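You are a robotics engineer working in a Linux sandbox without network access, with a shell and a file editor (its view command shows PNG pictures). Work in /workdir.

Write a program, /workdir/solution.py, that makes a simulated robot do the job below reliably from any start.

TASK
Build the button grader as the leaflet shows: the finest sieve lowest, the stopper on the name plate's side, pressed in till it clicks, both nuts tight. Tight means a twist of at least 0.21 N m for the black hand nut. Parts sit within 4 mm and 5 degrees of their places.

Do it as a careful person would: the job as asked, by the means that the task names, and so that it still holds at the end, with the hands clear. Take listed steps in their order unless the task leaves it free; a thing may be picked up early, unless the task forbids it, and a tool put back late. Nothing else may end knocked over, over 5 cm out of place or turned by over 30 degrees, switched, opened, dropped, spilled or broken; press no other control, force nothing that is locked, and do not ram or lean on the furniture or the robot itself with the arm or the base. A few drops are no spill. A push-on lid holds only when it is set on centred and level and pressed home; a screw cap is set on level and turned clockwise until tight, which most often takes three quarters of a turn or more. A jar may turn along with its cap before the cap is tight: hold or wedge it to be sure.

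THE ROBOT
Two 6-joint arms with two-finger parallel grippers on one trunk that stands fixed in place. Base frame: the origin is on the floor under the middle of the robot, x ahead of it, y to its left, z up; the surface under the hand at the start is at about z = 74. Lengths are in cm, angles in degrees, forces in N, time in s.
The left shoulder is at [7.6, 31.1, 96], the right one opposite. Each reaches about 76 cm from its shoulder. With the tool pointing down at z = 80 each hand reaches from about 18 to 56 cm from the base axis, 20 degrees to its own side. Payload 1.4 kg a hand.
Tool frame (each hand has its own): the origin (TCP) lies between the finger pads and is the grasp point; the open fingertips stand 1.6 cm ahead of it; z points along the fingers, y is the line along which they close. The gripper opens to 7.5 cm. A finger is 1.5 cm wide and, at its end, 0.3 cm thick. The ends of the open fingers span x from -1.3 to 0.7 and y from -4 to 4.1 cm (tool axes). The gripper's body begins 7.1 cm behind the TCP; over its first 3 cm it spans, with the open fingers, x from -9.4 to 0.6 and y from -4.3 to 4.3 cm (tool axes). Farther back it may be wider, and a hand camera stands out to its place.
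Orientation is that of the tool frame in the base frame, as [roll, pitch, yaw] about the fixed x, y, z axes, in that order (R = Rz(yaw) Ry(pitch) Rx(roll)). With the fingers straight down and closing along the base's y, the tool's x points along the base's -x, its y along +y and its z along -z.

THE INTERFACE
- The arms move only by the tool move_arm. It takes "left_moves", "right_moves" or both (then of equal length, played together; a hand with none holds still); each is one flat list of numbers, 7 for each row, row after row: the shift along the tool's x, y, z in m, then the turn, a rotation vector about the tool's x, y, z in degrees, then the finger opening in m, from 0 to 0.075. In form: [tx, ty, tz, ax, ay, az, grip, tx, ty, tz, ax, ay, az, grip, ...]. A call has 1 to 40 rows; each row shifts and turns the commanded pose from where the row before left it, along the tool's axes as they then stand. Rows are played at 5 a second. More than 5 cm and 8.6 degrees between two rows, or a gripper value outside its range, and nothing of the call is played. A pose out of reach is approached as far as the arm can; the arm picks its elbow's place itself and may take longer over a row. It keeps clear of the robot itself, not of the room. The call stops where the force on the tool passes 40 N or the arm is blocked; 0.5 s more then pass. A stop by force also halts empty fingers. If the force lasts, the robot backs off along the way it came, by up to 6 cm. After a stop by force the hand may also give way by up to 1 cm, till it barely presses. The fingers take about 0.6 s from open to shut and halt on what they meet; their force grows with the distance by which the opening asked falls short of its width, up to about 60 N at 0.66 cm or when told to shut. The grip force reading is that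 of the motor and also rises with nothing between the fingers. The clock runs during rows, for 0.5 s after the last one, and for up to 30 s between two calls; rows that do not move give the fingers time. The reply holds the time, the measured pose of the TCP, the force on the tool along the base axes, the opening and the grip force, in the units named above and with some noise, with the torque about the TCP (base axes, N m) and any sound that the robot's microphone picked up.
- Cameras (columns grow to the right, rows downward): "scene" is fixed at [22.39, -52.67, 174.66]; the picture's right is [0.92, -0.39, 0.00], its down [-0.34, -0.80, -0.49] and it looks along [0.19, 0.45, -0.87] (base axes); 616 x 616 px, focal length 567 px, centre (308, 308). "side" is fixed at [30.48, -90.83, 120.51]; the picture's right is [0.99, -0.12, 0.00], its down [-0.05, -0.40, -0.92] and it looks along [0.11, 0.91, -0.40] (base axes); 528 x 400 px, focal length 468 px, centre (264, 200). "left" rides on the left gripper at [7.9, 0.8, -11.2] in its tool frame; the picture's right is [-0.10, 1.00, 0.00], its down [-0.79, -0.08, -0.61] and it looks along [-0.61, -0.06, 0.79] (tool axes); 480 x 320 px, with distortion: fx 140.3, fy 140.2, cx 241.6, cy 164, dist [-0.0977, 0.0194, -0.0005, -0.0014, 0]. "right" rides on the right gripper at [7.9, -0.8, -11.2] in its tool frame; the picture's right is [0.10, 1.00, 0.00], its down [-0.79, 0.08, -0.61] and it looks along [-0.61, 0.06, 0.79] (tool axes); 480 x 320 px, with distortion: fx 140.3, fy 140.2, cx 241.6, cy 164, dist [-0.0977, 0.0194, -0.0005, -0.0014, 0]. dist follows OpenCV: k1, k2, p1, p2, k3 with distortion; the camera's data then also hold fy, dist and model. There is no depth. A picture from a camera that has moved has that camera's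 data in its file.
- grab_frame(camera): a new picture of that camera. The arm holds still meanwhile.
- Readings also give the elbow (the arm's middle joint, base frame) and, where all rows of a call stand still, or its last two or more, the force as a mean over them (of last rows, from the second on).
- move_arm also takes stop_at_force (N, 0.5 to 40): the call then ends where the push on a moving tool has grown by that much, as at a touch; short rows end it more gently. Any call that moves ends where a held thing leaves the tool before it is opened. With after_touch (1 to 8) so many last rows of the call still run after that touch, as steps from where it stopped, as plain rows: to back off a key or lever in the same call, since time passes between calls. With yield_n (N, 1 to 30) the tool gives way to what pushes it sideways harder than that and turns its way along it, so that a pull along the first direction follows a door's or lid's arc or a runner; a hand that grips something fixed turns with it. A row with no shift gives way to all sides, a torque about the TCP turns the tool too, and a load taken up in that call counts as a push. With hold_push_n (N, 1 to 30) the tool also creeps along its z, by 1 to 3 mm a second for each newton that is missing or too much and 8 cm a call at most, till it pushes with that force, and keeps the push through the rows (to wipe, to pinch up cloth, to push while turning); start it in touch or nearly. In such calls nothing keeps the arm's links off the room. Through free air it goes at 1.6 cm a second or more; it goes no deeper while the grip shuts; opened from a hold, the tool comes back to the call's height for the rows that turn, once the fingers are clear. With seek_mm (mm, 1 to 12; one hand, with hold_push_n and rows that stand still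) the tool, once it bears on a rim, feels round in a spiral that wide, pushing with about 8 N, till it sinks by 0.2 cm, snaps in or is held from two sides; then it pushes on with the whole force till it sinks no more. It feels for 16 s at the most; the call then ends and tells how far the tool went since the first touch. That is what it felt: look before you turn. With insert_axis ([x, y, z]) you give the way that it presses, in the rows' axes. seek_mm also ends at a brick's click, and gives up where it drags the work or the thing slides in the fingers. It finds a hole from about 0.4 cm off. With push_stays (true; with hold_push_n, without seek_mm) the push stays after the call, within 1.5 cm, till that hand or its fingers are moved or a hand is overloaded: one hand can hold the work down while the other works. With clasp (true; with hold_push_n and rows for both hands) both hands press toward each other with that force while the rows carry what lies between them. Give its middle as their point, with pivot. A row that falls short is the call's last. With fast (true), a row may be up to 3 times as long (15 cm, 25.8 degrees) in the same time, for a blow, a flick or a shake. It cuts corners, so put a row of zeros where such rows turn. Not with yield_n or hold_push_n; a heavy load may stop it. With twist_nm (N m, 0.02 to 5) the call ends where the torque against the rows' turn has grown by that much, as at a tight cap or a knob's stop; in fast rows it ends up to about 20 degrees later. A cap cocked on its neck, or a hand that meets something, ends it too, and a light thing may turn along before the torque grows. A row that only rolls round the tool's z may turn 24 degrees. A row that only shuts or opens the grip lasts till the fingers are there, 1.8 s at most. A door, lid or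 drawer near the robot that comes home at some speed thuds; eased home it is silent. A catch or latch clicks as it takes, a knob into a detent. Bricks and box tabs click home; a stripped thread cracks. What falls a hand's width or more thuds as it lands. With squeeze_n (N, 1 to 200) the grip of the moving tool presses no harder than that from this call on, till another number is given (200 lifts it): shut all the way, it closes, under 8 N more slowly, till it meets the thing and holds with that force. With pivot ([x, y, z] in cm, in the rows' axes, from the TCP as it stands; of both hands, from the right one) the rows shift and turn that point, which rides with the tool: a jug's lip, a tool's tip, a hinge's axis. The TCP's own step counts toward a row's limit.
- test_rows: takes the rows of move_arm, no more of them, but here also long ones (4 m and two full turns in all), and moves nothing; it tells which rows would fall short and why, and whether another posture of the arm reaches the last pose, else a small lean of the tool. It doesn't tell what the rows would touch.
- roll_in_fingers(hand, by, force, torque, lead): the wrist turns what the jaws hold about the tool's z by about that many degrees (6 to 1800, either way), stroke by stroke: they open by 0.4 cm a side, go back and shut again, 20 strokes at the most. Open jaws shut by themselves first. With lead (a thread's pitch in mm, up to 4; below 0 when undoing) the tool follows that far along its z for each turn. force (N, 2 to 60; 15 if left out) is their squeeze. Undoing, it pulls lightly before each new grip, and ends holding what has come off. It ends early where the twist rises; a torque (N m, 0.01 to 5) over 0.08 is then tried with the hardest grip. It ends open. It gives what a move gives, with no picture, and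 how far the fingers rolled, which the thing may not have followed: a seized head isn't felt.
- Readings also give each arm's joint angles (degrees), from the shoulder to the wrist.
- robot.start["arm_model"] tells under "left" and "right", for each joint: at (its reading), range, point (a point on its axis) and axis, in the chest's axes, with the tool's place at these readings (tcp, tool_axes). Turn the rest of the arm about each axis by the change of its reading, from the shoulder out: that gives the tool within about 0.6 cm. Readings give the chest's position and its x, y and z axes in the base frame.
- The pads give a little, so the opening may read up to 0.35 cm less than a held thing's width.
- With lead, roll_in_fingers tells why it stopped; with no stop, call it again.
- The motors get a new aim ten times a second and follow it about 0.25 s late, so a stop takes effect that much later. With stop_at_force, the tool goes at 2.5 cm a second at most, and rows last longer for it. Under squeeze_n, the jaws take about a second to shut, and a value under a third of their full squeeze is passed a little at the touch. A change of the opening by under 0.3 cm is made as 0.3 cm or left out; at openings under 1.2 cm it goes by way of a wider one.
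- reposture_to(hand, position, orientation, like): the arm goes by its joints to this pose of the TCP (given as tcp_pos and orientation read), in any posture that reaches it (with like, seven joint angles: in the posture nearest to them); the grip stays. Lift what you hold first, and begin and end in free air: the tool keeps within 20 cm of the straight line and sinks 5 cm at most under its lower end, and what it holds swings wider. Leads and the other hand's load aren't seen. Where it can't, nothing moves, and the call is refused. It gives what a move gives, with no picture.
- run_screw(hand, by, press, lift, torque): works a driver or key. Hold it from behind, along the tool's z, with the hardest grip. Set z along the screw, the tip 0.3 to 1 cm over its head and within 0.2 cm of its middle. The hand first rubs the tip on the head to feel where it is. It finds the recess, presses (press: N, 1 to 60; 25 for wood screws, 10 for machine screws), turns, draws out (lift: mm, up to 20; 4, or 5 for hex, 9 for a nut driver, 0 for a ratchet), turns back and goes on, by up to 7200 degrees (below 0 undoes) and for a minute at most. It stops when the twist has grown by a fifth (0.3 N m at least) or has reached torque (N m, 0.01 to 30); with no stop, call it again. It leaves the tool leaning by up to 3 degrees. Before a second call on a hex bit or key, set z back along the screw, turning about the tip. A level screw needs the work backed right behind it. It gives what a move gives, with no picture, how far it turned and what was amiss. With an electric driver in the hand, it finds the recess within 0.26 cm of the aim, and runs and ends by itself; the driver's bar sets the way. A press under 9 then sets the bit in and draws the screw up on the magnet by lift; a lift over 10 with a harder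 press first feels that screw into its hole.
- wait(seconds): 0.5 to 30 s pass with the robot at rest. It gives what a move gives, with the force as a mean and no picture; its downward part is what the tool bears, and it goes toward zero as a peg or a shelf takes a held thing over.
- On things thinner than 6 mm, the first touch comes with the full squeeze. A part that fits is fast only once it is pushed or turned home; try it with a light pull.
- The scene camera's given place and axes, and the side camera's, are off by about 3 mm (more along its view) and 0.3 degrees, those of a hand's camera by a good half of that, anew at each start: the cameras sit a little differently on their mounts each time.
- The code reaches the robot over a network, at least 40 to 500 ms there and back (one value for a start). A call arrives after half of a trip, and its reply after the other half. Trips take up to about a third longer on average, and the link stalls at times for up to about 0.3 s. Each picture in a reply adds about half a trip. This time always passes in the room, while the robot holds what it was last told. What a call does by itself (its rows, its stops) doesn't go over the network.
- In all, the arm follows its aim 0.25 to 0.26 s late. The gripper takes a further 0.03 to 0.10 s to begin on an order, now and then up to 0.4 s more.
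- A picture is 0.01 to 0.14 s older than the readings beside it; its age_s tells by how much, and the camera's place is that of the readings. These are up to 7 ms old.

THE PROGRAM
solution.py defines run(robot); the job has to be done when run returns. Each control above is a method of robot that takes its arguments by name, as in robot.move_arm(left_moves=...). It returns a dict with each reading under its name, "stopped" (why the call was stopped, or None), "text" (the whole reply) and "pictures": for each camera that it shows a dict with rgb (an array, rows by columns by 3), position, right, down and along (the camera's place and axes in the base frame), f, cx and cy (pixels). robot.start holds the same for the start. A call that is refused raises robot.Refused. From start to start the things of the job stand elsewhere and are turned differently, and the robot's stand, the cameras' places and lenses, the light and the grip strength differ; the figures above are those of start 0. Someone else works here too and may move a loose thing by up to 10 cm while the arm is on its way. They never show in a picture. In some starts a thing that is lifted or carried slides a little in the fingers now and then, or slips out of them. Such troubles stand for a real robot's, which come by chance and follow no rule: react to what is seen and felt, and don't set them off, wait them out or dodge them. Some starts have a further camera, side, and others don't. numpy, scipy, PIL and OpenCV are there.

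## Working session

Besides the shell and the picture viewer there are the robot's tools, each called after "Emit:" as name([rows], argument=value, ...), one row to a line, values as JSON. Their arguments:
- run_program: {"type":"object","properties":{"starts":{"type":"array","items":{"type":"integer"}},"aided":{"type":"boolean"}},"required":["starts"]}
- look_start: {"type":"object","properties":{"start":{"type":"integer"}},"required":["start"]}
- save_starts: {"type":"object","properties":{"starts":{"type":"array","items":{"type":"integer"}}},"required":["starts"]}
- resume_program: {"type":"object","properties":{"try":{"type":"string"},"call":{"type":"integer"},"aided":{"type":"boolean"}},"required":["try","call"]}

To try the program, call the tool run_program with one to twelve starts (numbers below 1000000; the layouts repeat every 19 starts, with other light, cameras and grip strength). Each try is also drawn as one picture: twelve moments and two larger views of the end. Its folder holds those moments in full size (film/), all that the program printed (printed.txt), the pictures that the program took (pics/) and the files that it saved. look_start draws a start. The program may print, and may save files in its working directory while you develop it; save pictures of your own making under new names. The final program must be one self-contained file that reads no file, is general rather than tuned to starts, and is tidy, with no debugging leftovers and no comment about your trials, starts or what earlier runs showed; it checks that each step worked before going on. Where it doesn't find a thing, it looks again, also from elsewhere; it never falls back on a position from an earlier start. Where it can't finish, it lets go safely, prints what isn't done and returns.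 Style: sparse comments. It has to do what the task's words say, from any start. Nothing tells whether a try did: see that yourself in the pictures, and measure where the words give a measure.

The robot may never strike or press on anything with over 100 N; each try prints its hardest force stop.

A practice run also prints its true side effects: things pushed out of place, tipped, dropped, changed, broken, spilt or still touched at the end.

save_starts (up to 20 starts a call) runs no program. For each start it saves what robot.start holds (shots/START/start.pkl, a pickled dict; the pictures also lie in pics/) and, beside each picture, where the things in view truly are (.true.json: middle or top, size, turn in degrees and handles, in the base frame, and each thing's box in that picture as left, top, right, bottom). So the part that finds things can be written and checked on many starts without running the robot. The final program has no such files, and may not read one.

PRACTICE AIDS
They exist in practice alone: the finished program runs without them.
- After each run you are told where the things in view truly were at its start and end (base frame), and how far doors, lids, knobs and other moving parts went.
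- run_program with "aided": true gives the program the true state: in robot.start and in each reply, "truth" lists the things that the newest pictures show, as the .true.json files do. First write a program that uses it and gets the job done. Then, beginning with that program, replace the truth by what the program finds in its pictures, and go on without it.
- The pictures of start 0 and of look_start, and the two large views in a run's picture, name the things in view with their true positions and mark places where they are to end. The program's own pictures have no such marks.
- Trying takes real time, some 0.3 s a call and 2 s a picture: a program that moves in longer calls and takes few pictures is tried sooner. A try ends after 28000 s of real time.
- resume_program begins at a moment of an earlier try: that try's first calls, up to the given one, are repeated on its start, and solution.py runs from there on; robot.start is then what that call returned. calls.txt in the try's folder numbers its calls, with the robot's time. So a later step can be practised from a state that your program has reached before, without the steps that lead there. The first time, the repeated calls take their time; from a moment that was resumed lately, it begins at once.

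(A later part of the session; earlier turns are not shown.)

```bash
cd /workdir && cat src/h_plan.py src/i_moves.py
```

```text
# ---------------------------------------------------------------- planning

SHELF_EDGE, SHELF_TOP = 16.0, 85.6
TRUNK = [(np.eye(4), (0, SHELF_EDGE, 43, 1.2, 79.3, SHELF_TOP + 0.8))] + [(pose((0, y, 0)), (6, 0, 0, 6.5, 85, 104)) for y in (30, -30)]
# Width of the place where a thing is held, and the opening that goes round it.
WIDTHS = dict({kind: (0.8, 2.8) for kind in TRAYS}, lid=(2.1, 4.2), bar=(2.2, 4.2), buffer=(2.15, 4.0),
              nut=(2.9, 4.8), stopper=(2.95, 4.8))
Grasp = collections.namedtuple("Grasp", "T family opening width cost skew", defaults=[0])


def hold(x, y, tip, heading, tilt):
    """The tool pose whose pads meet the upright line at (x, y) and reach down to the height tip."""
    across = -0.3 + 0.016 * tilt
    drop = ((0.7 if tilt > 0 else -1.3) - across) * np.sin(np.radians(tilt))
    return tool_poses((x, y, tip + drop, heading, tilt, 0)) @ pose((-across, 0, -1.6))


def askew(T, angle):
    return pose(T[:3, 3], rot(angle * UP) @ T[:3, :3]) if angle else T


def over(T, height):
    """Tool poses drawn up: straight, or along the fingers where these lean away from the camera."""
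    T = T.copy()
    T[..., :3, 3] += height * np.where(T[..., 2:3, 0] > 0.1, T[..., :3, 2] / T[..., 2:3, 2], UP)
    return T


@functools.lru_cache(None)
def grasps(kind):
    """Ways to hold a thing; those of one family differ only by a turn that leaves the thing the same."""
    found, (width, opening) = [], WIDTHS[kind]
    for tilt in range(-30, 56, 5):
        cost = (max(abs(tilt - 12) - 8, 0) / 14) ** 2
        if kind in TRAYS:
            for way, s, quarter in itertools.product((1, -1), (-3, -1.5, 0, 1.5), range(4)):
                T = flat(0, 0, 0, 90 * quarter) @ hold(s, 5.29 * way, max(1.25, 0.07 * tilt - 1.9), 0, tilt)
                found.append(Grasp(T, (tilt, way, s), opening, width, cost + 0.1 * s * s))
        elif kind == "lid":
            for way, s in itertools.product((0, 180), (-1.5, 0, 1.5)):
                found.append(Grasp(flat(0, 0, 0, way) @ hold(s, 0, 1.7, 0, tilt), (tilt, way, s), opening, width, cost + 0.1 * s * s))
            found += [Grasp(hold(0, 0, 1.7, way, tilt), (tilt, way), 7.5, 5.9, cost + 1) for way in (90, -90)]
        elif kind == "bar":
            for way, s in itertools.product((0, 180), (-4, -2, 0, 2)):
                found.append(Grasp(flat(0, 0, 0, way) @ hold(s, 0, 0.15, 0, tilt), (tilt, s), opening, width, cost + 0.08 * s * s))
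        else:
            tip = dict(buffer=0.15, nut=0.4, stopper=1.05)[kind]
            found += [Grasp(hold(0, 0, tip, heading, tilt), tilt, opening, width, cost) for heading in range(0, 360, 10)]
    return found


def load_points(kind, in_hand):
    shape = SHAPES[kind]
    return apply(in_hand, shape.points[shape.rank < 80 / len(shape.points)])


def shortfall(value, need, want):
    return np.where(value < need, np.inf, np.clip((want - value) / (want - need), 0, 1) ** 2)


def slack(q):
    return np.minimum(q - LOWEST, HIGHEST - q).min(-1)


class Planner:
    """Judges the poses of one arm among the things that stand round it."""

    def __init__(self, world, arm, things=None, neighbour=True):
        self.world, self.arm = world, arm
        things = [thing for thing in world.things if thing.parent is not arm.hand] if things is None else things
        blocks = TRUNK + [(thing.W, block) for thing in things for block in BLOCKS[thing.kind]]
        if neighbour:
            other = world.other(arm)
            centres, radii = other.balls(other.linkage.q, other.width)
            chosen = (radii > 3) | (np.arange(len(radii)) % 3 == 0)
            blocks += [(pose(c), (0, 0, 0, r + 0.7, -r - 0.5, r + 0.5)) for c, r in zip(centres[chosen], radii[chosen])]
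        self.frames = np.float32([inv(W @ pose((b[0], 0, (b[4] + b[5]) / 2))) for W, b in blocks])
        self.sizes = np.float32([(b[1], b[2], (b[5] - b[4]) / 2, b[3]) for _, b in blocks])

    def distances(self, P, chosen=slice(None)):
        frames, sizes = self.frames[chosen], self.sizes[chosen]
        local = (np.float32(P) @ frames[:, :3, :3].reshape(-1, 3).T).reshape(len(P), -1, 3) + frames[:, :3, 3]
        x, y, z = np.moveaxis(np.abs(local) - sizes[:, :3], -1, 0)
        side = np.hypot(np.maximum(x, 0), np.maximum(y, 0)) + np.minimum(np.maximum(x, y), 0) - sizes[:, 3]
        return np.hypot(np.maximum(side, 0), np.maximum(z, 0)) + np.minimum(np.maximum(side, z), 0)

    def room(self, q, width, load=None):
        """For each posture the least distance to things, to the table, and to what stands tall behind the work."""
        centres, radii = self.arm.balls(q, width, load)
        near = self.distances(centres[:, ::7].reshape(-1, 3)).min(0) < 11
        near[0] = True
        gaps = self.distances(centres.reshape(-1, 3), near).min(1).reshape(len(q), -1) - radii
        floor = (centres[..., 2] - radii - TABLE)
        tall = np.maximum(lookup(self.world.tall, centres) - radii, floor - 28) if self.world.tall is not None else floor + 9
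        return gaps.min(1), floor, tall.min(1)

    def pose_costs(self, width, *stages):
        """How awkward each of several short moves is; a stage holds one pose of each."""
        T = np.stack(stages, 1)
        cost = np.full(len(T), np.inf)
        usable = np.flatnonzero(slack(self.arm.rough_angles(T)).min(1) > -6)
        q = self.arm.angles(T[usable])
        cost[usable] = 6 * shortfall(slack(q).min(1), 0, 14) + np.square(q[:, 0, 4:] / (55, 100)).sum(1)
        eye, tip = T[..., :3, :] @ self.arm.camera.T[:, 3], T[:, :1, :3, 3]
        sight = eye[..., 0] + (tip[..., 0] - eye[..., 0]) * (eye[..., 2] - SHELF_TOP) / np.maximum(eye[..., 2] - tip[..., 2], 0.1)
        cost += 6 * shortfall(np.where(tip[..., 2] < SHELF_TOP, sight, 99).min(1), SHELF_EDGE + 0.2, SHELF_EDGE + 2)
        for failed in self.arm.failed:
            cost += 8 * np.exp(-norm((coordinates(T[:, 0]) - failed) / (4, 4, 4, 25, 15, 99)) ** 2)
        q, usable = q[np.isfinite(cost[usable])], np.flatnonzero(np.isfinite(cost))
        for k in range(0, len(usable), 60):
            gap, floor, tall = self.room(q[k:k + 60].reshape(-1, 6), width)
            awkward = 8 * shortfall(gap, 0.15, 1.3) + 8 * shortfall(floor[:, :len(ARM_BALLS) + 7].min(1), 0.3, 1.5) + 20 * shortfall(tall, -9, 2)
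            cost[usable[k:k + 60]] += awkward.reshape(-1, len(stages)).max(1)
        return cost

    def path(self, goal, width, load=None):
        """Places to pass on a clear way to the goal."""
        for effort in range(4):
            places = self.search(goal, width, load, effort)
            if len(places):
                return places
        raise Trouble(f"no clear way for the {self.arm.name} hand")

    def search(self, goal, width, load, effort):
        """The shortest way through a random graph whose legs are checked when they are first wanted."""
        start, scale = self.arm.place, np.array([1, 1, 1, 5, 3, 2])

        def cost_of(places, need):
            q = self.arm.angles(tool_poses(places))
            gap, floor, tall = self.room(q, width, load)
            gap = np.minimum(gap, floor.min(1))
            return 6 * shortfall(gap, need, 3.0) + shortfall(slack(q), spare, 6) + 30 * shortfall(tall, -9, 3), gap

        spare = min(0, slack(self.arm.linkage.q) - 1)
        ends = np.array([start, goal])
        need = np.minimum(cost_of(ends, -9)[1] - 0.15, 1.0)
        random = np.random.default_rng(effort)
        share = random.uniform(-0.1, 1.1, (260, 1)) + random.normal(0, 0.2, (260, 6))
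        nodes = start + share * (goal - start) + random.normal((0, 0, 4, 0, 0, 0), (8, 8, 5, 15, 6, 0), (260, 6))
        near = [end + (-back * np.cos(np.radians(end[3] * turn)), -back * np.sin(np.radians(end[3] * turn)), up, 0, 0, 0)
                for end in ends for up in (0, 3, 7, 13) for back, turn in ((0, 0), (6, 0), (13, 0), (6, 1), (13, 1))]
        close = np.repeat(ends, 150 * effort, 0)
        close += random.normal((0, 0, 2, 0, 0, 0), (5, 5, 3, 12, 8, 0), close.shape) * random.uniform(0.3, 2, (len(close), 1))
        nodes = np.vstack([near, random.permutation(np.vstack([nodes, close]))])
        if load is not None and effort < 2:
            nodes[:, 4:] = (start + goal)[4:] / 2
        nodes = np.vstack([ends, nodes[cost_of(nodes, 1.2 - 0.2 * effort)[0] < 3 + 3 * effort][:150 + 70 * effort]])
        lengths = norm((nodes[:, None] - nodes) / scale)
        costs, checked = lengths + 5, np.zeros(lengths.shape, bool)
        for attempt in range(1200):
            total, previous = dijkstra(costs * np.where(checked, 1, 1.15 + attempt / 150), indices=1, return_predecessors=True)
            if np.isinf(total[0]):
                break
            way = [0]
            while way[-1] != 1:
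                way.append(previous[way[-1]])
            legs = [leg for leg in zip(way, way[1:]) if not checked[leg]]
            if not legs:
                return nodes[way[1:]]
            for a, b in legs:
                places = np.linspace(nodes[a], nodes[b], int(lengths[a, b] / 1.2) + 3)
                least = np.min([0.3 * norm(places[:, :3] - end[:3]) + own for end, own in zip(ends, need)], 0)
                costs[a, b] = costs[b, a] = costs[a, b] + 1.2 * cost_of(places, np.minimum(least, 1.0 - 0.2 * effort))[0].sum()
                checked[a, b] = checked[b, a] = True
        return []

    def grasp_costs(self, kind, W, rise, skews=(0,)):
        """For each family of grasps its best member on a thing at W, with the cost; a skewed grip turns the thing."""
        options, best = [grasp._replace(skew=skew, opening=min(grasp.opening + abs(skew) / 20, 7.5))
                         for grasp in grasps(kind) for skew in skews], {}
        for opening in {grasp.opening for grasp in options}:
            some = [grasp for grasp in options if grasp.opening == opening]
            T = W @ np.array([askew(grasp.T, grasp.skew) for grasp in some])
            for grasp, cost in zip(some, self.pose_costs(opening, T, over(T, rise))):
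                cost += grasp.cost + (grasp.skew / 12) ** 2
                if cost < best.get(grasp.family, (np.inf,))[0]:
                    best[grasp.family] = (cost, grasp)
        return best

    def stroke_costs(self, W, rise):
        """For each tilt the grasp from which a nut at W turns clockwise best, with the cost and the angle."""
        options, best = grasps("nut"), {}
        T = W @ np.array([grasp.T for grasp in options])
        costs = self.pose_costs(options[0].opening, T, raised(T, rise)).reshape(-1, 36)
        for steps in range(3, 12):
            worst = np.max([np.roll(costs, k, 1) for k in range(steps + 1)], 0).ravel()
            for grasp, cost in zip(options, worst + 10 * shortfall(steps, 2, 12)):
                if cost + grasp.cost < best.get(grasp.family, (np.inf,))[0]:
                    best[grasp.family] = (cost + grasp.cost, grasp, 10 * steps)
        return best

    def clear(self, kind, W):
        """Whether a thing at W would stand free on the table."""
        P = apply(W, SHAPES[kind].points[SHAPES[kind].points[:, 2] < 3.1][::3])
        return self.distances(P).min() > 2.2 and lookup(self.world.table, P).min() > 2


# ---------------------------------------------------------------- moving

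# Places of the left hand from which it surveys the table; the right hand's are mirrored.
SURVEY = ((24, 30, 101, 0, 6), (31, 11, 103, -35, 12), (40, 17, 103, -80, 22), (52, 27, 102, -5, 36),
          (40, 40, 101, 75, 16), (33, 50, 99, 15, 8))
REST = (24, 42, 100, 5, 8)
# What errors in x, y, z and about them count for.
EVEN = (1, 1, 0.7, 0.08, 0.08, 0.1)


def mirrored(arm, place):
    return np.r_[place, 0] * (1, arm.side, 1, arm.side, 1, 1)


class Mover:
    def __init__(self, robot):
        self.robot, self.world = robot, World(robot)
        self.arms, self.belief = self.world.arms, self.world.belief

    def play(self, routes, free=True, force=(0, 0, 0), **options):
        """Plays each arm's route of joint angles; free says that the hands touch nothing."""
        before = {arm: arm.linkage.q for arm in routes}
        rows = {arm: arm.rows(route, force) for arm, route in routes.items()}
        count = max(map(len, rows.values())) + 1
        for arm, own in rows.items():
            own += [[0] * 6 + [arm.grip / 100]] * (count - len(own))
        for k in range(0, count, 40):
            moves = {arm.name + "_moves": np.ravel(own[k:k + 40]).tolist() for arm, own in rows.items()}
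            reply = self.robot.move_arm(**moves, **options)
            if reply["stopped"]:
                break
        self.reply = reply
        for arm in self.arms.values():
            arm.read(reply, routes.get(arm, ()))
        for arm in routes:
            if reply["stopped"]:
                arm.command = read_pose(reply, arm.name)
                arm.forget()
            elif free and len(routes[arm]):
                arm.learn(before[arm])
        if reply["stopped"] and not ("twist_nm" in options and "torque" in reply["stopped"]):
            raise Trouble(f"a move was stopped: {reply['stopped']}")
        if "leant on" in reply["text"]:
            raise Trouble("an arm touched something")

    def grip(self, arm, opening, squeeze=200):
        arm.grip = opening
        self.play({arm: []}, squeeze_n=squeeze)
        width = opening
        for _ in range(3):
            if abs(arm.width - width) < 0.1:
                break
            width = arm.width
            self.play({arm: []})

    def reach(self, arm, T, within=0.15, weights=EVEN):
        """Goes straight to a pose near by and corrects till the tool is there."""
        if arm.trim(T, weights)[1] > 0.8:
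            self.slide(arm, T, 0.6)
        for _ in range(5):
            q, error = arm.trim(T, weights)
            if error < within or np.allclose(q, arm.linkage.q):
                break
            if error > 2.5:
                raise Trouble(f"the {arm.name} hand is held back")
            self.play({arm: [q]})

    def travel(self, arm, T, opening=None):
        load = None if arm.held is None else load_points(arm.held.kind, arm.held.T)
        width = arm.width if opening is None else max(arm.width, opening)
        places = Planner(self.world, arm).path(coordinates(T), width, load)
        arm.grip = arm.grip if opening is None else opening
        self.play({arm: arm.route(places, 1.0 if load is None else 0.7)})

    def slide(self, arm, T, pace=0.4, free=True):
        self.play({arm: arm.route([coordinates(T)], pace)}, free)

    def rest(self, arm):
        if norm(arm.place - mirrored(arm, REST)) > 6:
            self.travel(arm, tool_poses(mirrored(arm, REST)))

    def survey(self):
        world = self.world
        large = [kind for kind in KIT if SHAPES[kind].radius > 3 and kind != "bar"]
        world.look("scene")
        world.search(large, 1)
        for arm in self.arms.values():
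            clear = arm.place + (-2, 0, max(0, 101 - arm.place[2]), 0, 0, 0)
            self.play({arm: arm.route([clear, mirrored(arm, SURVEY[0])])})
        for arm in self.arms.values():
            for place in SURVEY:
                self.play({arm: arm.route([mirrored(arm, place)])})
                world.look(arm.name)
                if len(world.things) < 3:
                    world.search(large, 1)
            self.play({arm: arm.route([mirrored(arm, REST)])})
        world.look("scene")
        world.search(KIT, 13)
        for thing in world.all("base") + world.all("lid"):
            world.turn_round(thing, world.recall(13))
        world.map_table()
```

```bash
cd /workdir && cat src/j_parts.py
```

```text
# ---------------------------------------------------------------- picking and placing

SEATS = [(kind, pose((0, 0, 3.3 + PITCH * k))) for k, kind in enumerate(TRAYS)] \
    + [("lid", pose((0, 0, 18.3))), ("stopper", pose((0, HOLE_Y, 18.85))), ("bar", pose((0, 0, ROD_SHOULDER)))] \
    + [(kind, pose((s * ROD_X, 0, z))) for kind, z in (("buffer", 22.7), ("nut", 23.7)) for s in (1, -1)]
# Heights over its seat: where a part that is out of line is stopped, and below which it has surely entered.
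ENTRY = dict(dict.fromkeys(TRAYS + ("lid",), (0.5, 0.25)), stopper=(0.8, 0.6), bar=(3.2, 2.85), buffer=(2.0, 1.65), nut=(1.0, 0.84))
TRIALS = [(0, 0), (0, 0), (1, 1), (-1, -1), (-1, 1), (1, -1)]
HOVER = 4.5
CORNERS = np.array([(1, 1), (1, -1), (-1, 1), (-1, -1)])
# How a held thing may give in the fingers, along and about the tool's axes.
SLIDE = np.array([0.1, 0.03, 0.1, 0.3, 1.5, 0.3])
Move = collections.namedtuple("Move", "cost arm pick place")


def spread(thing, shift, lean, turn, height=None):
    return np.array([shift, shift, shift if height is None else height, lean, lean, turn * (thing.shape.radius > 3)])


def seen(support, least=0.3):
    wanted, got = support
    return got > least * wanted + 1


def gap_under(thing, G):
    """How far the highest part of a thing is over its place."""
    off = inv(G) @ thing.W
    return off[2, 3] + np.abs(off[2, :2]) @ thing.shape.high[:2] * (thing.shape.radius > 3)


def tipped(corner, offset, height, lean):
    """A tray or lid over its seat with one corner of its foot lowest, and shifted toward that corner."""
    pivot, axis = np.r_[4.8 * corner, 0], unit(np.cross(UP, np.r_[corner, 0]))
    return pose(pivot + np.r_[offset * corner, height], rot(lean * axis)) @ pose(-pivot)


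def cheapest(options):
    return min((entry[0] for entry in options.values()), default=np.inf)


def best_move(picks, places):
    moves = [Move(picks[key][0] + places[key][0], key[0], picks[key][1], places[key][1]) for key in picks if key in places]
    return min(moves, key=lambda move: move.cost, default=Move(np.inf, None, None, None))


class Handler(Mover):
    def __init__(self, robot):
        super().__init__(robot)
        self.base, self.built, self.came_from = None, [], None

    @property
    def loose(self):
        return [thing for thing in self.world.things if thing.parent is None and thing is not self.base]

    def goal(self, kind, seat):
        """A part's seat, shifted toward the middle of the part that it nests in."""
        under = [thing for thing in self.built if thing.kind in TRAYS + ("lid",)]
        if not under or kind not in TRAYS + ("lid", "stopper"):
            return self.base.W @ seat
        T = under[-1].T
        return self.base.W @ flat(*T[:2, 3], 0, 0.6 * yaw_of(T)) @ seat

    def options(self, kind, W, things, rise=HOVER, turning=False, skews=(0,)):
        """The ways in which either hand can hold a thing at W."""
        found = {}
        for arm in self.arms.values():
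            planner = Planner(self.world, arm, things, False)
            costs = planner.stroke_costs(W, rise) if turning else planner.grasp_costs(kind, W, rise, skews)
            found.update({(arm, family): entry for family, entry in costs.items()})
        return found

    def pick_options(self, thing):
        found = self.options(thing.kind, thing.W, self.others(thing))
        if cheapest(found) > 7 and thing.shape.radius > 3:
            found = self.options(thing.kind, thing.W, self.others(thing), skews=(0, 12, -12, 24, -24))
        return found

    def seat_options(self, kind, G, things):
        if kind == "stopper":
            things = [Body(thing.W, kind="handle") if thing.kind == "lid" else thing for thing in things]
        return self.options(kind, G, things, ENTRY[kind][0] + 1.0, kind == "nut")

    def others(self, thing):
        return [other for other in self.world.things if other is not thing]

    def spots(self, thing, things, count):
        """Free places on the table, most of them where both hands reach."""
        planner, random, found = Planner(self.world, self.arms["left"], things, False), np.random.default_rng(len(self.built)), []
        for attempt in range(1500):
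            centre = thing.W[:2, 3] if attempt % 3 == 2 else (36, 0)
            W = flat(*random.normal(centre, np.array([7, 12]) * (1 + attempt / 500)), TABLE, random.uniform(0, 360))
            if 22 < W[0, 3] < 62 and planner.clear(thing.kind, W):
                found.append(W)
                if len(found) == count:
                    break
        return found

    def best_detour(self, thing, picks, places, later=(), keep_free=()):
        """The best place at which to set a thing down on its way, with the move that takes it there."""
        things, best = self.others(thing), (np.inf, None, None)
        for k, W in enumerate(self.spots(thing, things + list(keep_free), 40)):
            here = self.options(thing.kind, W, things + list(later))
            first = best_move(picks, here)
            onward = best_move(here, places).cost if places else cheapest(here)
            cost = first.cost + min(onward, 40 + 0.3 * norm(W[:2, 3] - (36, 0)))
            if cost < best[0]:
                best = (cost, first, W)
            if k >= 12 and best[0] < cheapest(picks) + 12:
                break
        return best

    def sight(self, arm, thing, sigma, *cameras):
        """Measures a thing anew; returns its support."""
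        self.belief.loosen(thing, sigma)
        return self.world.look(arm.name, *cameras)[1][thing]

    def lose(self, thing, why):
        self.world.things.remove(thing)
        raise Trouble(f"the {thing.kind} {why}")

    def pick(self, thing, move):
        """Takes a thing, whose axes are first renamed to suit the grasp at its goal."""
        arm, grasp, world = move.arm, move.place, self.world
        approach = askew(grasp.T, move.pick.skew)
        world.hang(thing, None, thing.W @ move.pick.T @ inv(grasp.T), spread(thing, 0.15, 0.1, 0.6, 0.02))
        self.rest(world.other(arm))
        arm.failed.append(coordinates(thing.W @ approach))
        self.travel(arm, over(thing.W @ approach, HOVER), move.pick.opening)
        for height in (2.3, 0):
            if not seen(self.sight(arm, thing, spread(thing, 0.05, 0, 0.2, 0))) or height and world.has_rival(thing):
                self.lose(thing, "is not where it was")
            self.reach(arm, over(thing.W @ approach, height), 0.12 + 0.04 * height)
        self.grip(arm, 0, 6 if thing.kind == "buffer" else 200)
        if abs(arm.width - grasp.width) > 0.4:
            self.lose(thing, "was not gripped")
        thing.T = thing.W @ approach @ inv(grasp.T)
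        self.sight(arm, thing, spread(thing, 0.15, 0.15, 1.8, 0.015) * (1 + abs(move.pick.skew) / 10))
        arm.held, self.came_from = thing, thing.W
        world.hang(thing, arm.hand, thing.W, spread(thing, 0.06, 1.0, 0.7))
        arm.failed.pop()
        arm.unsettle(2)
        self.withdraw(arm, HOVER - 0.5)
        self.check_hold(arm)

    def check_hold(self, arm, *cameras, share=1.0):
        """Measures how the held thing lies in the fingers."""
        thing, world = arm.held, self.world
        if arm.width < 0.4:
            arm.held = None
            self.lose(thing, "has slipped out")
        self.belief.loosen(thing, share * SLIDE, about=arm.hand)
        views, support = world.look(arm.name, *cameras)
        if share == 1 and not seen(support[thing], 0.6):
            own, twin = Belief(), Body(thing.T, arm.hand, thing.kind)
            own.reset(twin, np.zeros(6))
            own.loosen(twin, 4 * SLIDE, about=arm.hand)
            wanted, got = own.fit(views, [twin], self.others(thing) + [twin, arm.hand], WIDE)[twin]
            if got > support[thing][1] + 0.2 * wanted:
                thing.T = twin.T
                self.belief.loosen(thing, 2 * SLIDE, about=arm.hand)
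                support = self.belief.fit(views, world.things, world.scene, NARROW)
        return support[thing]

    def carry(self, arm, G, height):
        self.travel(arm, raised(G, height) @ inv(arm.held.T))
        self.check_hold(arm, "scene")

    def let_go(self, arm, parent):
        thing, arm.held = arm.held, None
        self.world.hang(thing, parent, thing.W, spread(thing, 0.08, 0.6, 0.8))
        self.grip(arm, min(arm.width + 1.7, 7.5))
        arm.unsettle(2)

    def withdraw(self, arm, height=3.2):
        self.slide(arm, (over if arm.place[2] < SHELF_TOP else raised)(arm.hand.W, height), 0.5)

    def set_down(self, arm, W):
        thing = arm.held
        self.carry(arm, W, 3)
        self.reach(arm, raised(W, 0.7) @ inv(thing.T), 0.25)
        self.slide(arm, raised(W, -0.15) @ inv(thing.T), 0.2, False)
        self.let_go(arm, None)
        self.world.hang(thing, None, flat(*thing.W[:2, 3], TABLE, yaw_of(thing.W)), spread(thing, 0.2, 0.1, 1.5, 0.02))
        self.withdraw(arm)
        if not seen(self.sight(arm, thing, np.zeros(6))):
            self.lose(thing, "did not stay where it was set down")

    def plan_fetch(self, kind, seat, detours=0):
        """The cost of bringing a part to its seat, the part, the first move and, if it goes by the table, the place."""
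        parts = [thing for thing in self.loose if thing.kind == kind]
        places = self.seat_options(kind, self.goal(kind, seat), self.others(parts[0]))
        picks = {thing: self.pick_options(thing) for thing in parts}
        thing = min(parts, key=lambda part: (best_move(picks[part], places).cost, cheapest(picks[part])))
        move = best_move(picks[thing], places)
        if move.cost > cheapest(picks[thing]) + cheapest(places) + 5 + 4 * detours:
            cost, first, W = self.best_detour(thing, picks[thing], places)
            if cost + 3 < move.cost:
                return cost, thing, first, W
        return move.cost, thing, move, None

    def fetch(self, kind, seat, plan):
        for detours in range(1, 5):
            _, thing, move, W = plan
            if not move.arm:
                break
            self.pick(thing, move)
            if W is None:
                return move.arm
            self.set_down(move.arm, W)
            plan = self.plan_fetch(kind, seat, detours)
        raise Trouble(f"found no way to bring the {kind} to its seat")

    def wiggle(self, arm, G, radius, turn, rows=24):
        """Leads the held thing round a place in a dying spiral."""
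        k = np.arange(rows + 1)
        ways = np.c_[radius * np.cos(0.8 * k), radius * np.sin(0.8 * k), 0 * k, turn * np.sin(1.15 * k)] * (1 - k[:, None] / rows)
        self.play({arm: [arm.angles(G @ flat(*way) @ inv(arm.held.T)) for way in ways]}, False)

    def centre(self, arm, seat):
        """Works the stack into line by its top part, which the hand holds."""
        stack = [thing for thing in self.built if thing.kind in TRAYS + ("lid",)]
        for _ in range(3):
            worst = max([thing.T[:2, 3] for thing in stack] + [(inv(self.base.W @ seat) @ arm.held.W)[:2, 3]], key=norm)
            if norm(worst) < 0.26:
                break
            for share in (-0.06 * len(stack), 0.05):
                G = self.base.W @ flat(*share * np.clip(worst / 0.25, -1, 1), 0) @ seat
                way = unit((G - arm.held.W)[:3, 3] * (1, 1, 0))
                for push in (0.5, 1.5, 3, 4.5, 6):
                    self.play({arm: [arm.angles(G @ inv(arm.held.T))] * 2}, False, push * way - 0.7 * UP)
                    if (G - arm.held.W)[:3, 3] @ way < 0.08:
                        break
            self.play({arm: [arm.linkage.q] * 2}, False)
            self.loosen_stack(0.15)
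            self.check_hold(arm, "scene")

    def loosen_stack(self, shift):
        for thing in self.built:
            self.belief.loosen(thing, spread(thing, shift, 0, 4 * shift, 0))

    def nest(self, arm, seat):
        """Dips one corner of a tray or lid into the opening, draws it against both walls, and lays it level."""
        thing = arm.held

        def aim(*tip):
            return self.goal(thing.kind, seat) @ tipped(corner, *tip) @ inv(thing.T)

        self.carry(arm, self.goal(thing.kind, seat), 2.0)
        G, tried = self.goal(thing.kind, seat), np.zeros(4)
        for _ in range(6):
            stages = [np.array([G @ tipped(corner, *tip) @ inv(thing.T) for corner in CORNERS])
                      for tip in ((-0.3, 1.2, 4.5), (0.25, 0.1, 4.5))]
            costs = np.minimum(Planner(self.world, arm).pose_costs(arm.width, *stages), 30)
            k = np.argmin(costs + tried + 5 * CORNERS @ (inv(self.base.W) @ G)[:2, 3])
            corner, tried[k] = CORNERS[k], tried[k] + 3
            for _ in range(3):
                self.reach(arm, aim(-0.35, 1.1, 4.5))
                self.check_hold(arm, "scene", share=0.3)
                if arm.trim(aim(-0.35, 1.1, 4.5), EVEN)[1] < 0.25:
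                    break
            self.slide(arm, aim(-0.35, 0.0, 4.5), 0.15, False)
            way = [aim(*tip) for tip in ((0.25, 0.0, 4.5), (0.25, -0.15, 2), (0.2, -0.25, 0), (0, -0.2, 0))]
            self.play({arm: arm.route(np.repeat(coordinates(np.array(way)), 2, 0), 0.15)}, False)
            for wiggled in (False, True):
                self.loosen_stack(0.05)
                self.check_hold(arm, "scene")
                if gap_under(thing, self.goal(thing.kind, seat)) < 0.3:
                    return self.centre(arm, seat)
                if not wiggled:
                    self.wiggle(arm, raised(self.goal(thing.kind, seat), -0.15), 0.4, 2.5)
            self.slide(arm, raised(arm.hand.W, 1.4), 0.3)
        raise Trouble(f"the {thing.kind} would not go in")

    def enter(self, arm, seat):
        """Lines the held part up in free air and lowers it; where it lands on a rim, feels round and tries close by."""
        thing = arm.held
        blocked, entered = ENTRY[thing.kind]
        weights = (1, 1, 0.4, 0.05, 0.05, 0.16 if thing.kind == "bar" else 0.02)

        def aim(height):
            return raised(self.goal(thing.kind, seat), height) @ flat(*0.12 * np.array(trial), 0, 0)

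        self.carry(arm, self.goal(thing.kind, seat), blocked + 1.2)
        for trial in TRIALS:
            for _ in range(4):
                self.reach(arm, aim(blocked + 0.5) @ inv(thing.T), 0.07, weights)
                self.check_hold(arm, share=0.3)
                if arm.trim(aim(blocked + 0.5) @ inv(thing.T), weights)[1] < 0.12:
                    break
            q = arm.trim(aim(entered - 0.35) @ inv(thing.T), weights)[0]
            self.play({arm: np.linspace(arm.linkage.q, q, 5)[1:]}, False)
            for wiggled in (False, True):
                self.check_hold(arm, share=0.3)
                if gap_under(thing, self.goal(thing.kind, seat)) < entered:
                    return
                if not wiggled:
                    self.wiggle(arm, aim(entered - 0.2), 0.3, 1.2)
            self.slide(arm, aim(blocked + 0.9) @ inv(thing.T), 0.3, False)
        raise Trouble(f"the {thing.kind} would not go in")

    def seated(self, thing, seat):
        G = self.goal(thing.kind, seat)
        off = inv(G) @ thing.W
        turned = thing.shape.radius > 3 and abs(yaw_of(off)) > 3
        return gap_under(thing, G) < (0.25 if thing.kind in TRAYS + ("lid",) else 0.55) and norm(off[:2, 3]) < 0.4 and not turned
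```

```bash
cd /workdir && cat src/k_base.py src/l_job.py
```

```text
# ---------------------------------------------------------------- drawing the base near

GYRATION, DRAG = 10.0, 6.0
PULLS = np.array([(s, length * np.cos(a), length * np.sin(a)) for s in (1, -1) for length in (4, 8)
                  for a in np.radians(np.arange(0, 360, 30))])
# Heading off the line toward the other rod, and tilt, of a hand that takes a rod low down.
ROD_GRASPS = np.array(list(itertools.product(range(-66, 67, 22), (63, 72))), float)
ROD_HEIGHT = 8.5


def flats(B):
    """Poses on the table from an array of x, y and yaw."""
    return tool_poses(np.stack(np.broadcast_arrays(B[..., 0], B[..., 1], TABLE, B[..., 2], 0, 0), -1)) * (-1, 1, -1, 1)


def dragged(B, pulls, steps=4):
    """The places that a base slides through while one of its rods is pulled."""
    way = [B]
    for _ in range(steps):
        turn = np.radians(way[-1][..., 2])
        lever = ROD_X * pulls[..., :1] * np.stack([-np.sin(turn), np.cos(turn)], -1)
        step = pulls[..., 1:] / steps
        spin = (lever * step).sum(-1, keepdims=True) / (GYRATION ** 2 + ROD_X ** 2)
        way.append(way[-1] + np.concatenate([step - spin * lever, np.degrees(spin)], -1))
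    return np.stack(np.broadcast_arrays(*way), -2)


def rod_grasps(B, end):
    """Tool poses that hold the rod at one end of a base."""
    B, end = B[..., None, :], np.asarray(end)[..., None]
    turn = np.radians(B[..., 2])
    return tool_poses(np.stack(np.broadcast_arrays(
        B[..., 0] + end * ROD_X * np.cos(turn), B[..., 1] + end * ROD_X * np.sin(turn), TABLE + ROD_HEIGHT,
        B[..., 2] + 90 + 90 * end + ROD_GRASPS[:, 0], ROD_GRASPS[:, 1], 0), -1))


def intrusion(B, P):
    """How deep the deepest of the points lies inside each base's outline."""
    W = flats(B)
    local = np.einsum("...ni,...ij->...nj", P[:, :2] - W[..., None, :2, 3], W[..., :2, :2])
    return (SHAPES["base"].high[:2] - np.abs(local)).min(-1).max(-1)


class Hauler(Handler):
    def top_cost(self, B):
        """How awkward the bar and the nuts would be with the base at each place."""
        W, arms = flats(B), self.arms.values()
        options = [grasp for grasp in grasps("bar") if grasp.family[0] in (10, 20, 30, 40) and grasp.family[1] in (-2, 0)]
        T = raised(W, ROD_SHOULDER + 4.2)[:, None] @ np.array([grasp.T for grasp in options])
        q = np.array([arm.rough_angles(T) for arm in arms])
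        bar = 6 * shortfall(slack(q), 0, 14) + np.square(q[..., 4:] / (55, 100)).sum(-1) + [grasp.cost for grasp in options]
        cost = np.minimum(bar.min((0, 2)), 12) + 0.06 * np.abs(B[:, 1] - np.median([thing.W[1, 3] for thing in self.loose]))
        for end in (1, -1):
            rod = W[:, :2, 3] + end * ROD_X * W[:, :2, 0]
            away = np.min([norm(rod - arm.origin[:2, 3]) for arm in arms], 0)
            cost += np.clip(away - 43, 0, 4) ** 2 / 8 + np.maximum(away - 47, 0) + np.maximum(33 - away, 0)
        return cost + sum(self.shadow_cost(W, thing) for thing in self.loose if thing.kind not in TRAYS)

    def shadow_cost(self, W, thing):
        """How much the base would be in the way of an arm that reaches low for a far part."""
        berths = [np.zeros(len(W))]
        for arm in self.arms.values():
            line = (thing.W - arm.origin)[:2, 3]
            posts = np.array([W[:, :2, 3] + end * ROD_X * W[:, :2, 0] for end in (1, 0, -1)]) - arm.origin[:2, 3]
            apart = norm(posts - np.clip(posts @ line / (line @ line), 0, 1)[..., None] * line) - [[0], [6.5], [0]]
            berths.append(apart.min(0) + np.maximum(58 - norm(line), 0) - np.maximum(norm(line) - 68, 0) * 3)
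        return 2 * np.clip((8.5 - np.max(berths, 0)) / 3, 0, 2) ** 2

    def plan_pulls(self, banned):
        """A beam search for the pulls that bring the base well within reach; returns them with the places passed."""
        start = np.array([*self.base.W[:2, 3], yaw_of(self.base.W)])
        outline = np.array([(x, y, 0, 1) for x in (-11.5, -4, 4, 11.5) for y in (-7, 0, 7)]).T
        parts = [apply(thing.W, thing.shape.points[thing.shape.rank < 20 / len(thing.shape.rank)]) for thing in self.loose]
        B, effort, hits, pulls = start[None], np.zeros(1), np.zeros((1, len(parts)), bool), np.zeros((1, 0), int)
        best = (self.top_cost(B)[0] - 1, pulls[0])
        for level in range(6):
            before, pull = np.divmod(np.arange(len(B) * len(PULLS)), len(PULLS))
            way = dragged(B[before], PULLS[pull])[:, ::2]
            margin = lookup(self.world.table, np.swapaxes(flats(way) @ outline, -1, -2)).min(-1)
            T = rod_grasps(way[:, ::2], PULLS[pull, :1])
            ease = np.max([slack(arm.rough_angles(T)).min(1) for arm in self.arms.values()], (0, 2))
            keep = (margin[:, 1:].min(1) >= np.minimum(margin[:, 0], 3)) & (ease > 4) & ~(np.isin(pull, banned) & (level == 0))
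            if not keep.any():
                break
            before, pull, way = before[keep], pull[keep], way[keep]
            hits = hits[before] | np.array([intrusion(way[:, 1:], P).max(1) > -1.5 for P in parts]).T
            B, pulls = way[:, -1], np.c_[pulls[before], pull]
            effort = effort[before] + 0.3 + 0.03 * norm(PULLS[pull, 1:]) + shortfall(ease[keep], 3, 12)
            total = self.top_cost(B) + effort + 0.8 * hits.sum(1)
            order = np.argsort(total)
            order = order[np.sort(np.unique((B[order] / (2.5, 2.5, 12)).round(), axis=0, return_index=True)[1])[:30]]
            if total[order[0]] < best[0]:
                best = (total[order[0]], pulls[order[0]])
            B, effort, hits, pulls = B[order], effort[order], hits[order], pulls[order]
        places = [start]
        for pull in best[1]:
            places += list(dragged(places[-1], PULLS[pull])[1:])
        return best[1], np.array(places)

    def stand_ins(self, B):
        base = Body(flats(B), kind="base")
        return [base] + [Body(thing.T, base, thing.kind) for thing in self.built]

    def pull(self, pull, way):
        """Takes a rod low down and draws it; returns False where no hand can."""
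        ends = rod_grasps(way[[0, -1]], pull[0])
        back = ends[0].copy()
        back[:, :2, 3] -= 4.5 * unit(back[:, :2, 2])
        costs = {arm: Planner(self.world, arm, neighbour=False).pose_costs(3.4, ends[0], back)
                 + Planner(self.world, arm, self.loose, False).pose_costs(3.4, ends[1]) for arm in self.arms.values()}
        arm = min(costs, key=lambda arm: costs[arm].min())
        k, base = costs[arm].argmin(), self.base
        if np.isinf(costs[arm][k]):
            return False
        grasp, ready = inv(base.W) @ ends[0][k], inv(base.W) @ back[k]
        self.rest(self.world.other(arm))
        self.travel(arm, base.W @ ready, 3.4)
        if not seen(self.sight(arm, base, spread(base, 0.05, 0, 0.2, 0))):
            raise Trouble("the base is not where it was")
        self.reach(arm, base.W @ ready, 0.3)
        self.reach(arm, base.W @ grasp, 0.2)
        self.grip(arm, 0, 35)
        if abs(arm.width - 1.35) > 0.4:
            raise Trouble("the rod was not gripped")
        lead = arm.lead.copy()
        for B in way[1:]:
            arm.unsettle(2)
            self.play({arm: arm.route([coordinates(flats(B) @ grasp)], 0.25)}, force=DRAG * unit(np.r_[pull[1:], 0]))
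            W = arm.hand.W @ inv(grasp)
            rod = apply(W, (pull[0] * ROD_X, 0, ROD_HEIGHT))[:2] - apply(base.W, (pull[0] * ROD_X, 0, 0))[:2]
            now = dragged(np.array([*base.W[:2, 3], yaw_of(base.W)]), np.r_[pull[0], rod])[-1]
            self.world.hang(base, None, flats(now), spread(base, 0.4, 0.15, 3, 0.02))
            self.loosen_stack(0.05)
            self.world.look(arm.name, "scene")
        arm.lead = lead
        self.play({arm: [arm.linkage.q] * 3}, False)
        self.grip(arm, 3.4)
        self.slide(arm, shifted(arm.hand.W, np.r_[-4.5 * unit(arm.hand.W[:2, 2]), 0]))
        if not seen(self.sight(arm, base, spread(base, 0.2, 0.05, 1, 0), "scene")):
            raise Trouble("lost sight of the base")
        return True

    def draw_near(self):
        """Walks the base, rod by rod, to where the hands can work on its top; parts in the way are set aside first."""
        banned = []
        for _ in range(30):
            pulls, way = self.plan_pulls(banned)
            if not len(pulls):
                return
            near = [thing for thing in self.loose if intrusion(way[1:5], apply(thing.W, thing.shape.points)).max() > -1.2]
            if near:
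                thing = near[0]
                picks, later = self.pick_options(thing), self.stand_ins(way[-1])
                seat = next(seat for kind, seat in SEATS[len(self.built):] if kind == thing.kind)
                places = self.seat_options(thing.kind, later[0].W @ seat, later) if thing.kind == "bar" else {}
                _, move, W = self.best_detour(thing, picks, places, later, [Body(flats(B), kind="base") for B in way]) \
                    if picks else (0, None, None)
                if move:
                    self.pick(thing, move)
                    self.set_down(move.arm, W)
                    continue
            banned = [] if not near and self.pull(PULLS[pulls[0]], way[:5]) else banned + [pulls[0]]


# ---------------------------------------------------------------- the job

THREAD = 0.125
TIGHT = 0.43


class Builder(Hauler):
    def __init__(self, robot):
        super().__init__(robot)
        self.clicked, self.begun, self.setbacks = False, None, 0

    def press(self, arm, T):
        """Pushes down on the stopper ever harder, till it clicks."""
        q = arm.angles(T)
        for push in range(3, 37, 3):
            self.play({arm: [q] * 2}, False, -push * UP)
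            self.clicked = "snap" in self.reply["text"] or "click" in self.reply["text"]
            if self.clicked:
                break
        self.play({arm: [q] * (push // 3 + 2)}, False)

    def press_held(self, arm, seat):
        thing = arm.held
        self.play({arm: [arm.angles(self.goal("stopper", seat) @ inv(thing.T))] * 3}, False, -3 * UP)
        self.check_hold(arm, share=0.3)
        self.press(arm, self.goal("stopper", seat) @ inv(thing.T))
        self.loosen_stack(0.05)
        self.check_hold(arm, "scene", share=0.5)
        if self.clicked:
            self.centre(arm, seat)

    def press_with_tips(self, thing, seat):
        G = self.goal("stopper", seat)
        places = self.seat_options("stopper", G, self.others(thing))
        move = best_move(places, places)
        if not move.arm:
            raise Trouble("no hand reaches the stopper")
        self.rest(self.world.other(move.arm))
        self.travel(move.arm, raised(G @ move.place.T, 3.5), 0.8)
        self.sight(move.arm, thing, spread(thing, 0.05, 0.5, 0))
        self.reach(move.arm, raised(G @ move.place.T, 1.8))
        self.press(move.arm, raised(G @ move.place.T, 1.15))
        self.withdraw(move.arm)
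        return move.arm

    def turn(self, arm, nut, grasp, start, end, step=7, sink=0.0, free=False, **options):
        angles = np.linspace(start, end, int(abs(end - start) / step) + 2)[1:]
        self.play({arm: [arm.angles(raised(nut.W, -sink) @ flat(0, 0, 0, a) @ grasp) for a in angles]}, free, **options)

    def start_nut(self, arm, seat):
        """Turns the nut that the hand holds on its rod as far as the wrist goes."""
        nut, G = arm.held, self.goal("nut", seat)
        held = inv(nut.T)
        T = G @ flat(0, 0, gap_under(nut, G), yaw_of(inv(G) @ nut.W))
        for sweep in range(0, 120, 10):
            if slack(arm.angles(T @ flat(0, 0, 0, -sweep - 10) @ held)) < 3:
                break
        self.turn(arm, Body(T), held, 0, -sweep, 5, 0.25)

    def wind(self, arm, nut, grasp, at, end):
        """Turns on in small steps while the nut resists; returns the angle reached and whether the nut is tight."""
        twists = [0.3, 0.3]
        while at > end - 4 and max(twists[-3:]) > 0.2:
            self.turn(arm, nut, grasp, at, at - 3, 1.5)
            at -= 3
            twists.append(arm.torque[2])
            if np.mean(twists[-2:]) > TIGHT and len(twists) > 3:
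                return at, True
        return at, False

    def run_down(self, nut, seat):
        """Screws a nut down stroke by stroke and tightens it."""
        G = self.goal("nut", seat)
        self.world.hang(nut, self.base, G @ flat(0, 0, gap_under(nut, G)), spread(nut, 0.03, 0.3, 0, 0.06))
        strokes = self.options("nut", nut.W, self.others(nut), 0.3, True)
        if not strokes:
            raise Trouble("no hand can turn the nut")
        (arm, _), (_, grasp, sweep) = min(strokes.items(), key=lambda item: item[1][0])
        self.rest(self.world.other(arm))
        self.travel(arm, raised(nut.W @ grasp.T, 2), 4.4)
        for stroke in range(int(3600 / sweep)):
            if stroke % 4 == 0:
                self.belief.loosen(self.base, spread(self.base, 0.03, 0, 0.15, 0))
                if not seen(self.sight(arm, nut, spread(nut, 0, 0, 0, 0.04))):
                    self.lose(nut, "is not on its rod")
            self.reach(arm, nut.W @ grasp.T, 0.22)
            arm.grip = 0
            self.turn(arm, nut, grasp.T, 0, -sweep, sink=0.1, twist_nm=0.25)
            at, tight = float(np.clip(wrap(yaw_of(inv(nut.W) @ arm.hand.W @ inv(grasp.T))), -sweep, 0)), False
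            if self.reply["stopped"] or arm.torque[2] > 0.25:
                at, tight = self.wind(arm, nut, grasp.T, at, -sweep)
                self.turn(arm, nut, grasp.T, at, at + 2)
            nut.T = raised(nut.T, THREAD * at / 360)
            if tight:
                self.grip(arm, 4.4)
                self.withdraw(arm, 2)
                return arm
            arm.grip = 4.4
            self.turn(arm, nut, grasp.T, at, 0, free=True)
        raise Trouble("the nut did not come tight")

    def put_in(self, kind, seat):
        plan = self.plan_fetch(kind, seat)
        if kind in TRAYS and (plan[0] > 12 or self.setbacks > 1):
            self.draw_near()
            plan = self.plan_fetch(kind, seat)
        arm = self.fetch(kind, seat, plan)
        thing = arm.held
        (self.nest if kind in TRAYS + ("lid",) else self.enter)(arm, seat)
        if kind == "nut":
            self.start_nut(arm, seat)
        elif kind == "stopper":
            self.press_held(arm, seat)
        elif kind in ("bar", "buffer"):
            self.slide(arm, raised(self.goal(kind, seat), -0.15) @ inv(thing.T), 0.3, False)
            self.check_hold(arm, share=0.5)
        self.let_go(arm, self.base)
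        self.begun = thing
        self.withdraw(arm)
        return arm

    def install(self, kind, seat):
        """Puts the next part in, or goes on with one that is already there, and checks it."""
        arm = None if self.begun in self.world.things else self.put_in(kind, seat)
        thing = self.begun
        if kind == "nut":
            arm = self.run_down(thing, seat)
        elif kind == "stopper" and not self.clicked:
            arm = self.press_with_tips(thing, seat)
        support = self.sight(arm or self.arms["left"], thing, spread(thing, 0.03, 0.2, 0.2), "scene")
        self.begun = None
        if not (self.clicked if kind == "stopper" else seen(support, 0.1 if kind == "buffer" else 0.3) and self.seated(thing, seat)):
            self.world.hang(thing, None, thing.W, spread(thing, 0.1, 1, 1))
            raise Trouble(f"the {kind} does not sit in its place")
        self.built.append(thing)

    def find_missing(self, wanted):
        """Looks for all missing things, and for those now wanted from ever more places."""
        world = self.world

        def missing():
            return [kind for kind, count in KIT.items() if len(world.all(kind)) < count]

        if missing():
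            world.look("scene", *HANDS)
            world.search(missing(), 5)
        for place, arm in itertools.product(SURVEY, self.arms.values()):
            if not set(wanted) & set(missing()):
                return
            self.rest(world.other(arm))
            self.travel(arm, tool_poses(mirrored(arm, place)))
            world.look(arm.name, "scene")
            world.search(missing(), 4)
        if set(wanted) & set(missing()):
            raise Trouble("cannot find: " + ", ".join(missing()))

    def put_back(self, arm):
        thing = arm.held
        self.withdraw(arm, 4 if arm.place[2] > TABLE + 8 else 1)
        spots = self.spots(thing, self.others(thing), 60)
        T = np.reshape(spots, (-1, 4, 4)) @ inv(thing.T)
        costs = Planner(self.world, arm).pose_costs(arm.width + 1.7, T, over(T, 3))
        self.set_down(arm, spots[costs.argmin()] if np.isfinite(costs).any() else self.came_from)

    def recover(self):
        """Empties the hands and draws them back; what they held is looked for anew."""
        for arm in self.arms.values():
            thing = arm.held
            if thing and arm.width > 0.4:
                self.put_back(arm)
            elif arm.grip == 0:
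                self.grip(arm, min(arm.width + 2, 7.5))
            if thing in self.world.things:
                self.world.things.remove(thing)
            arm.held = None
            if norm(arm.place - mirrored(arm, REST)) > 6:
                self.withdraw(arm, 3)

    def step(self):
        kind, seat = SEATS[len(self.built)]
        self.find_missing(("base", kind))
        self.base = self.world.all("base")[0]
        if kind == "lid" and not self.begun:
            self.draw_near()
        self.install(kind, seat)

    def build(self):
        self.survey()
        while len(self.built) < len(SEATS):
            try:
                if self.setbacks:
                    self.recover()
                self.step()
                self.setbacks = 0
            except Trouble as trouble:
                print("Setback:", trouble)
                self.setbacks += 1
                if self.setbacks > 5:
                    raise
        for arm in self.arms.values():
            self.rest(arm)
```

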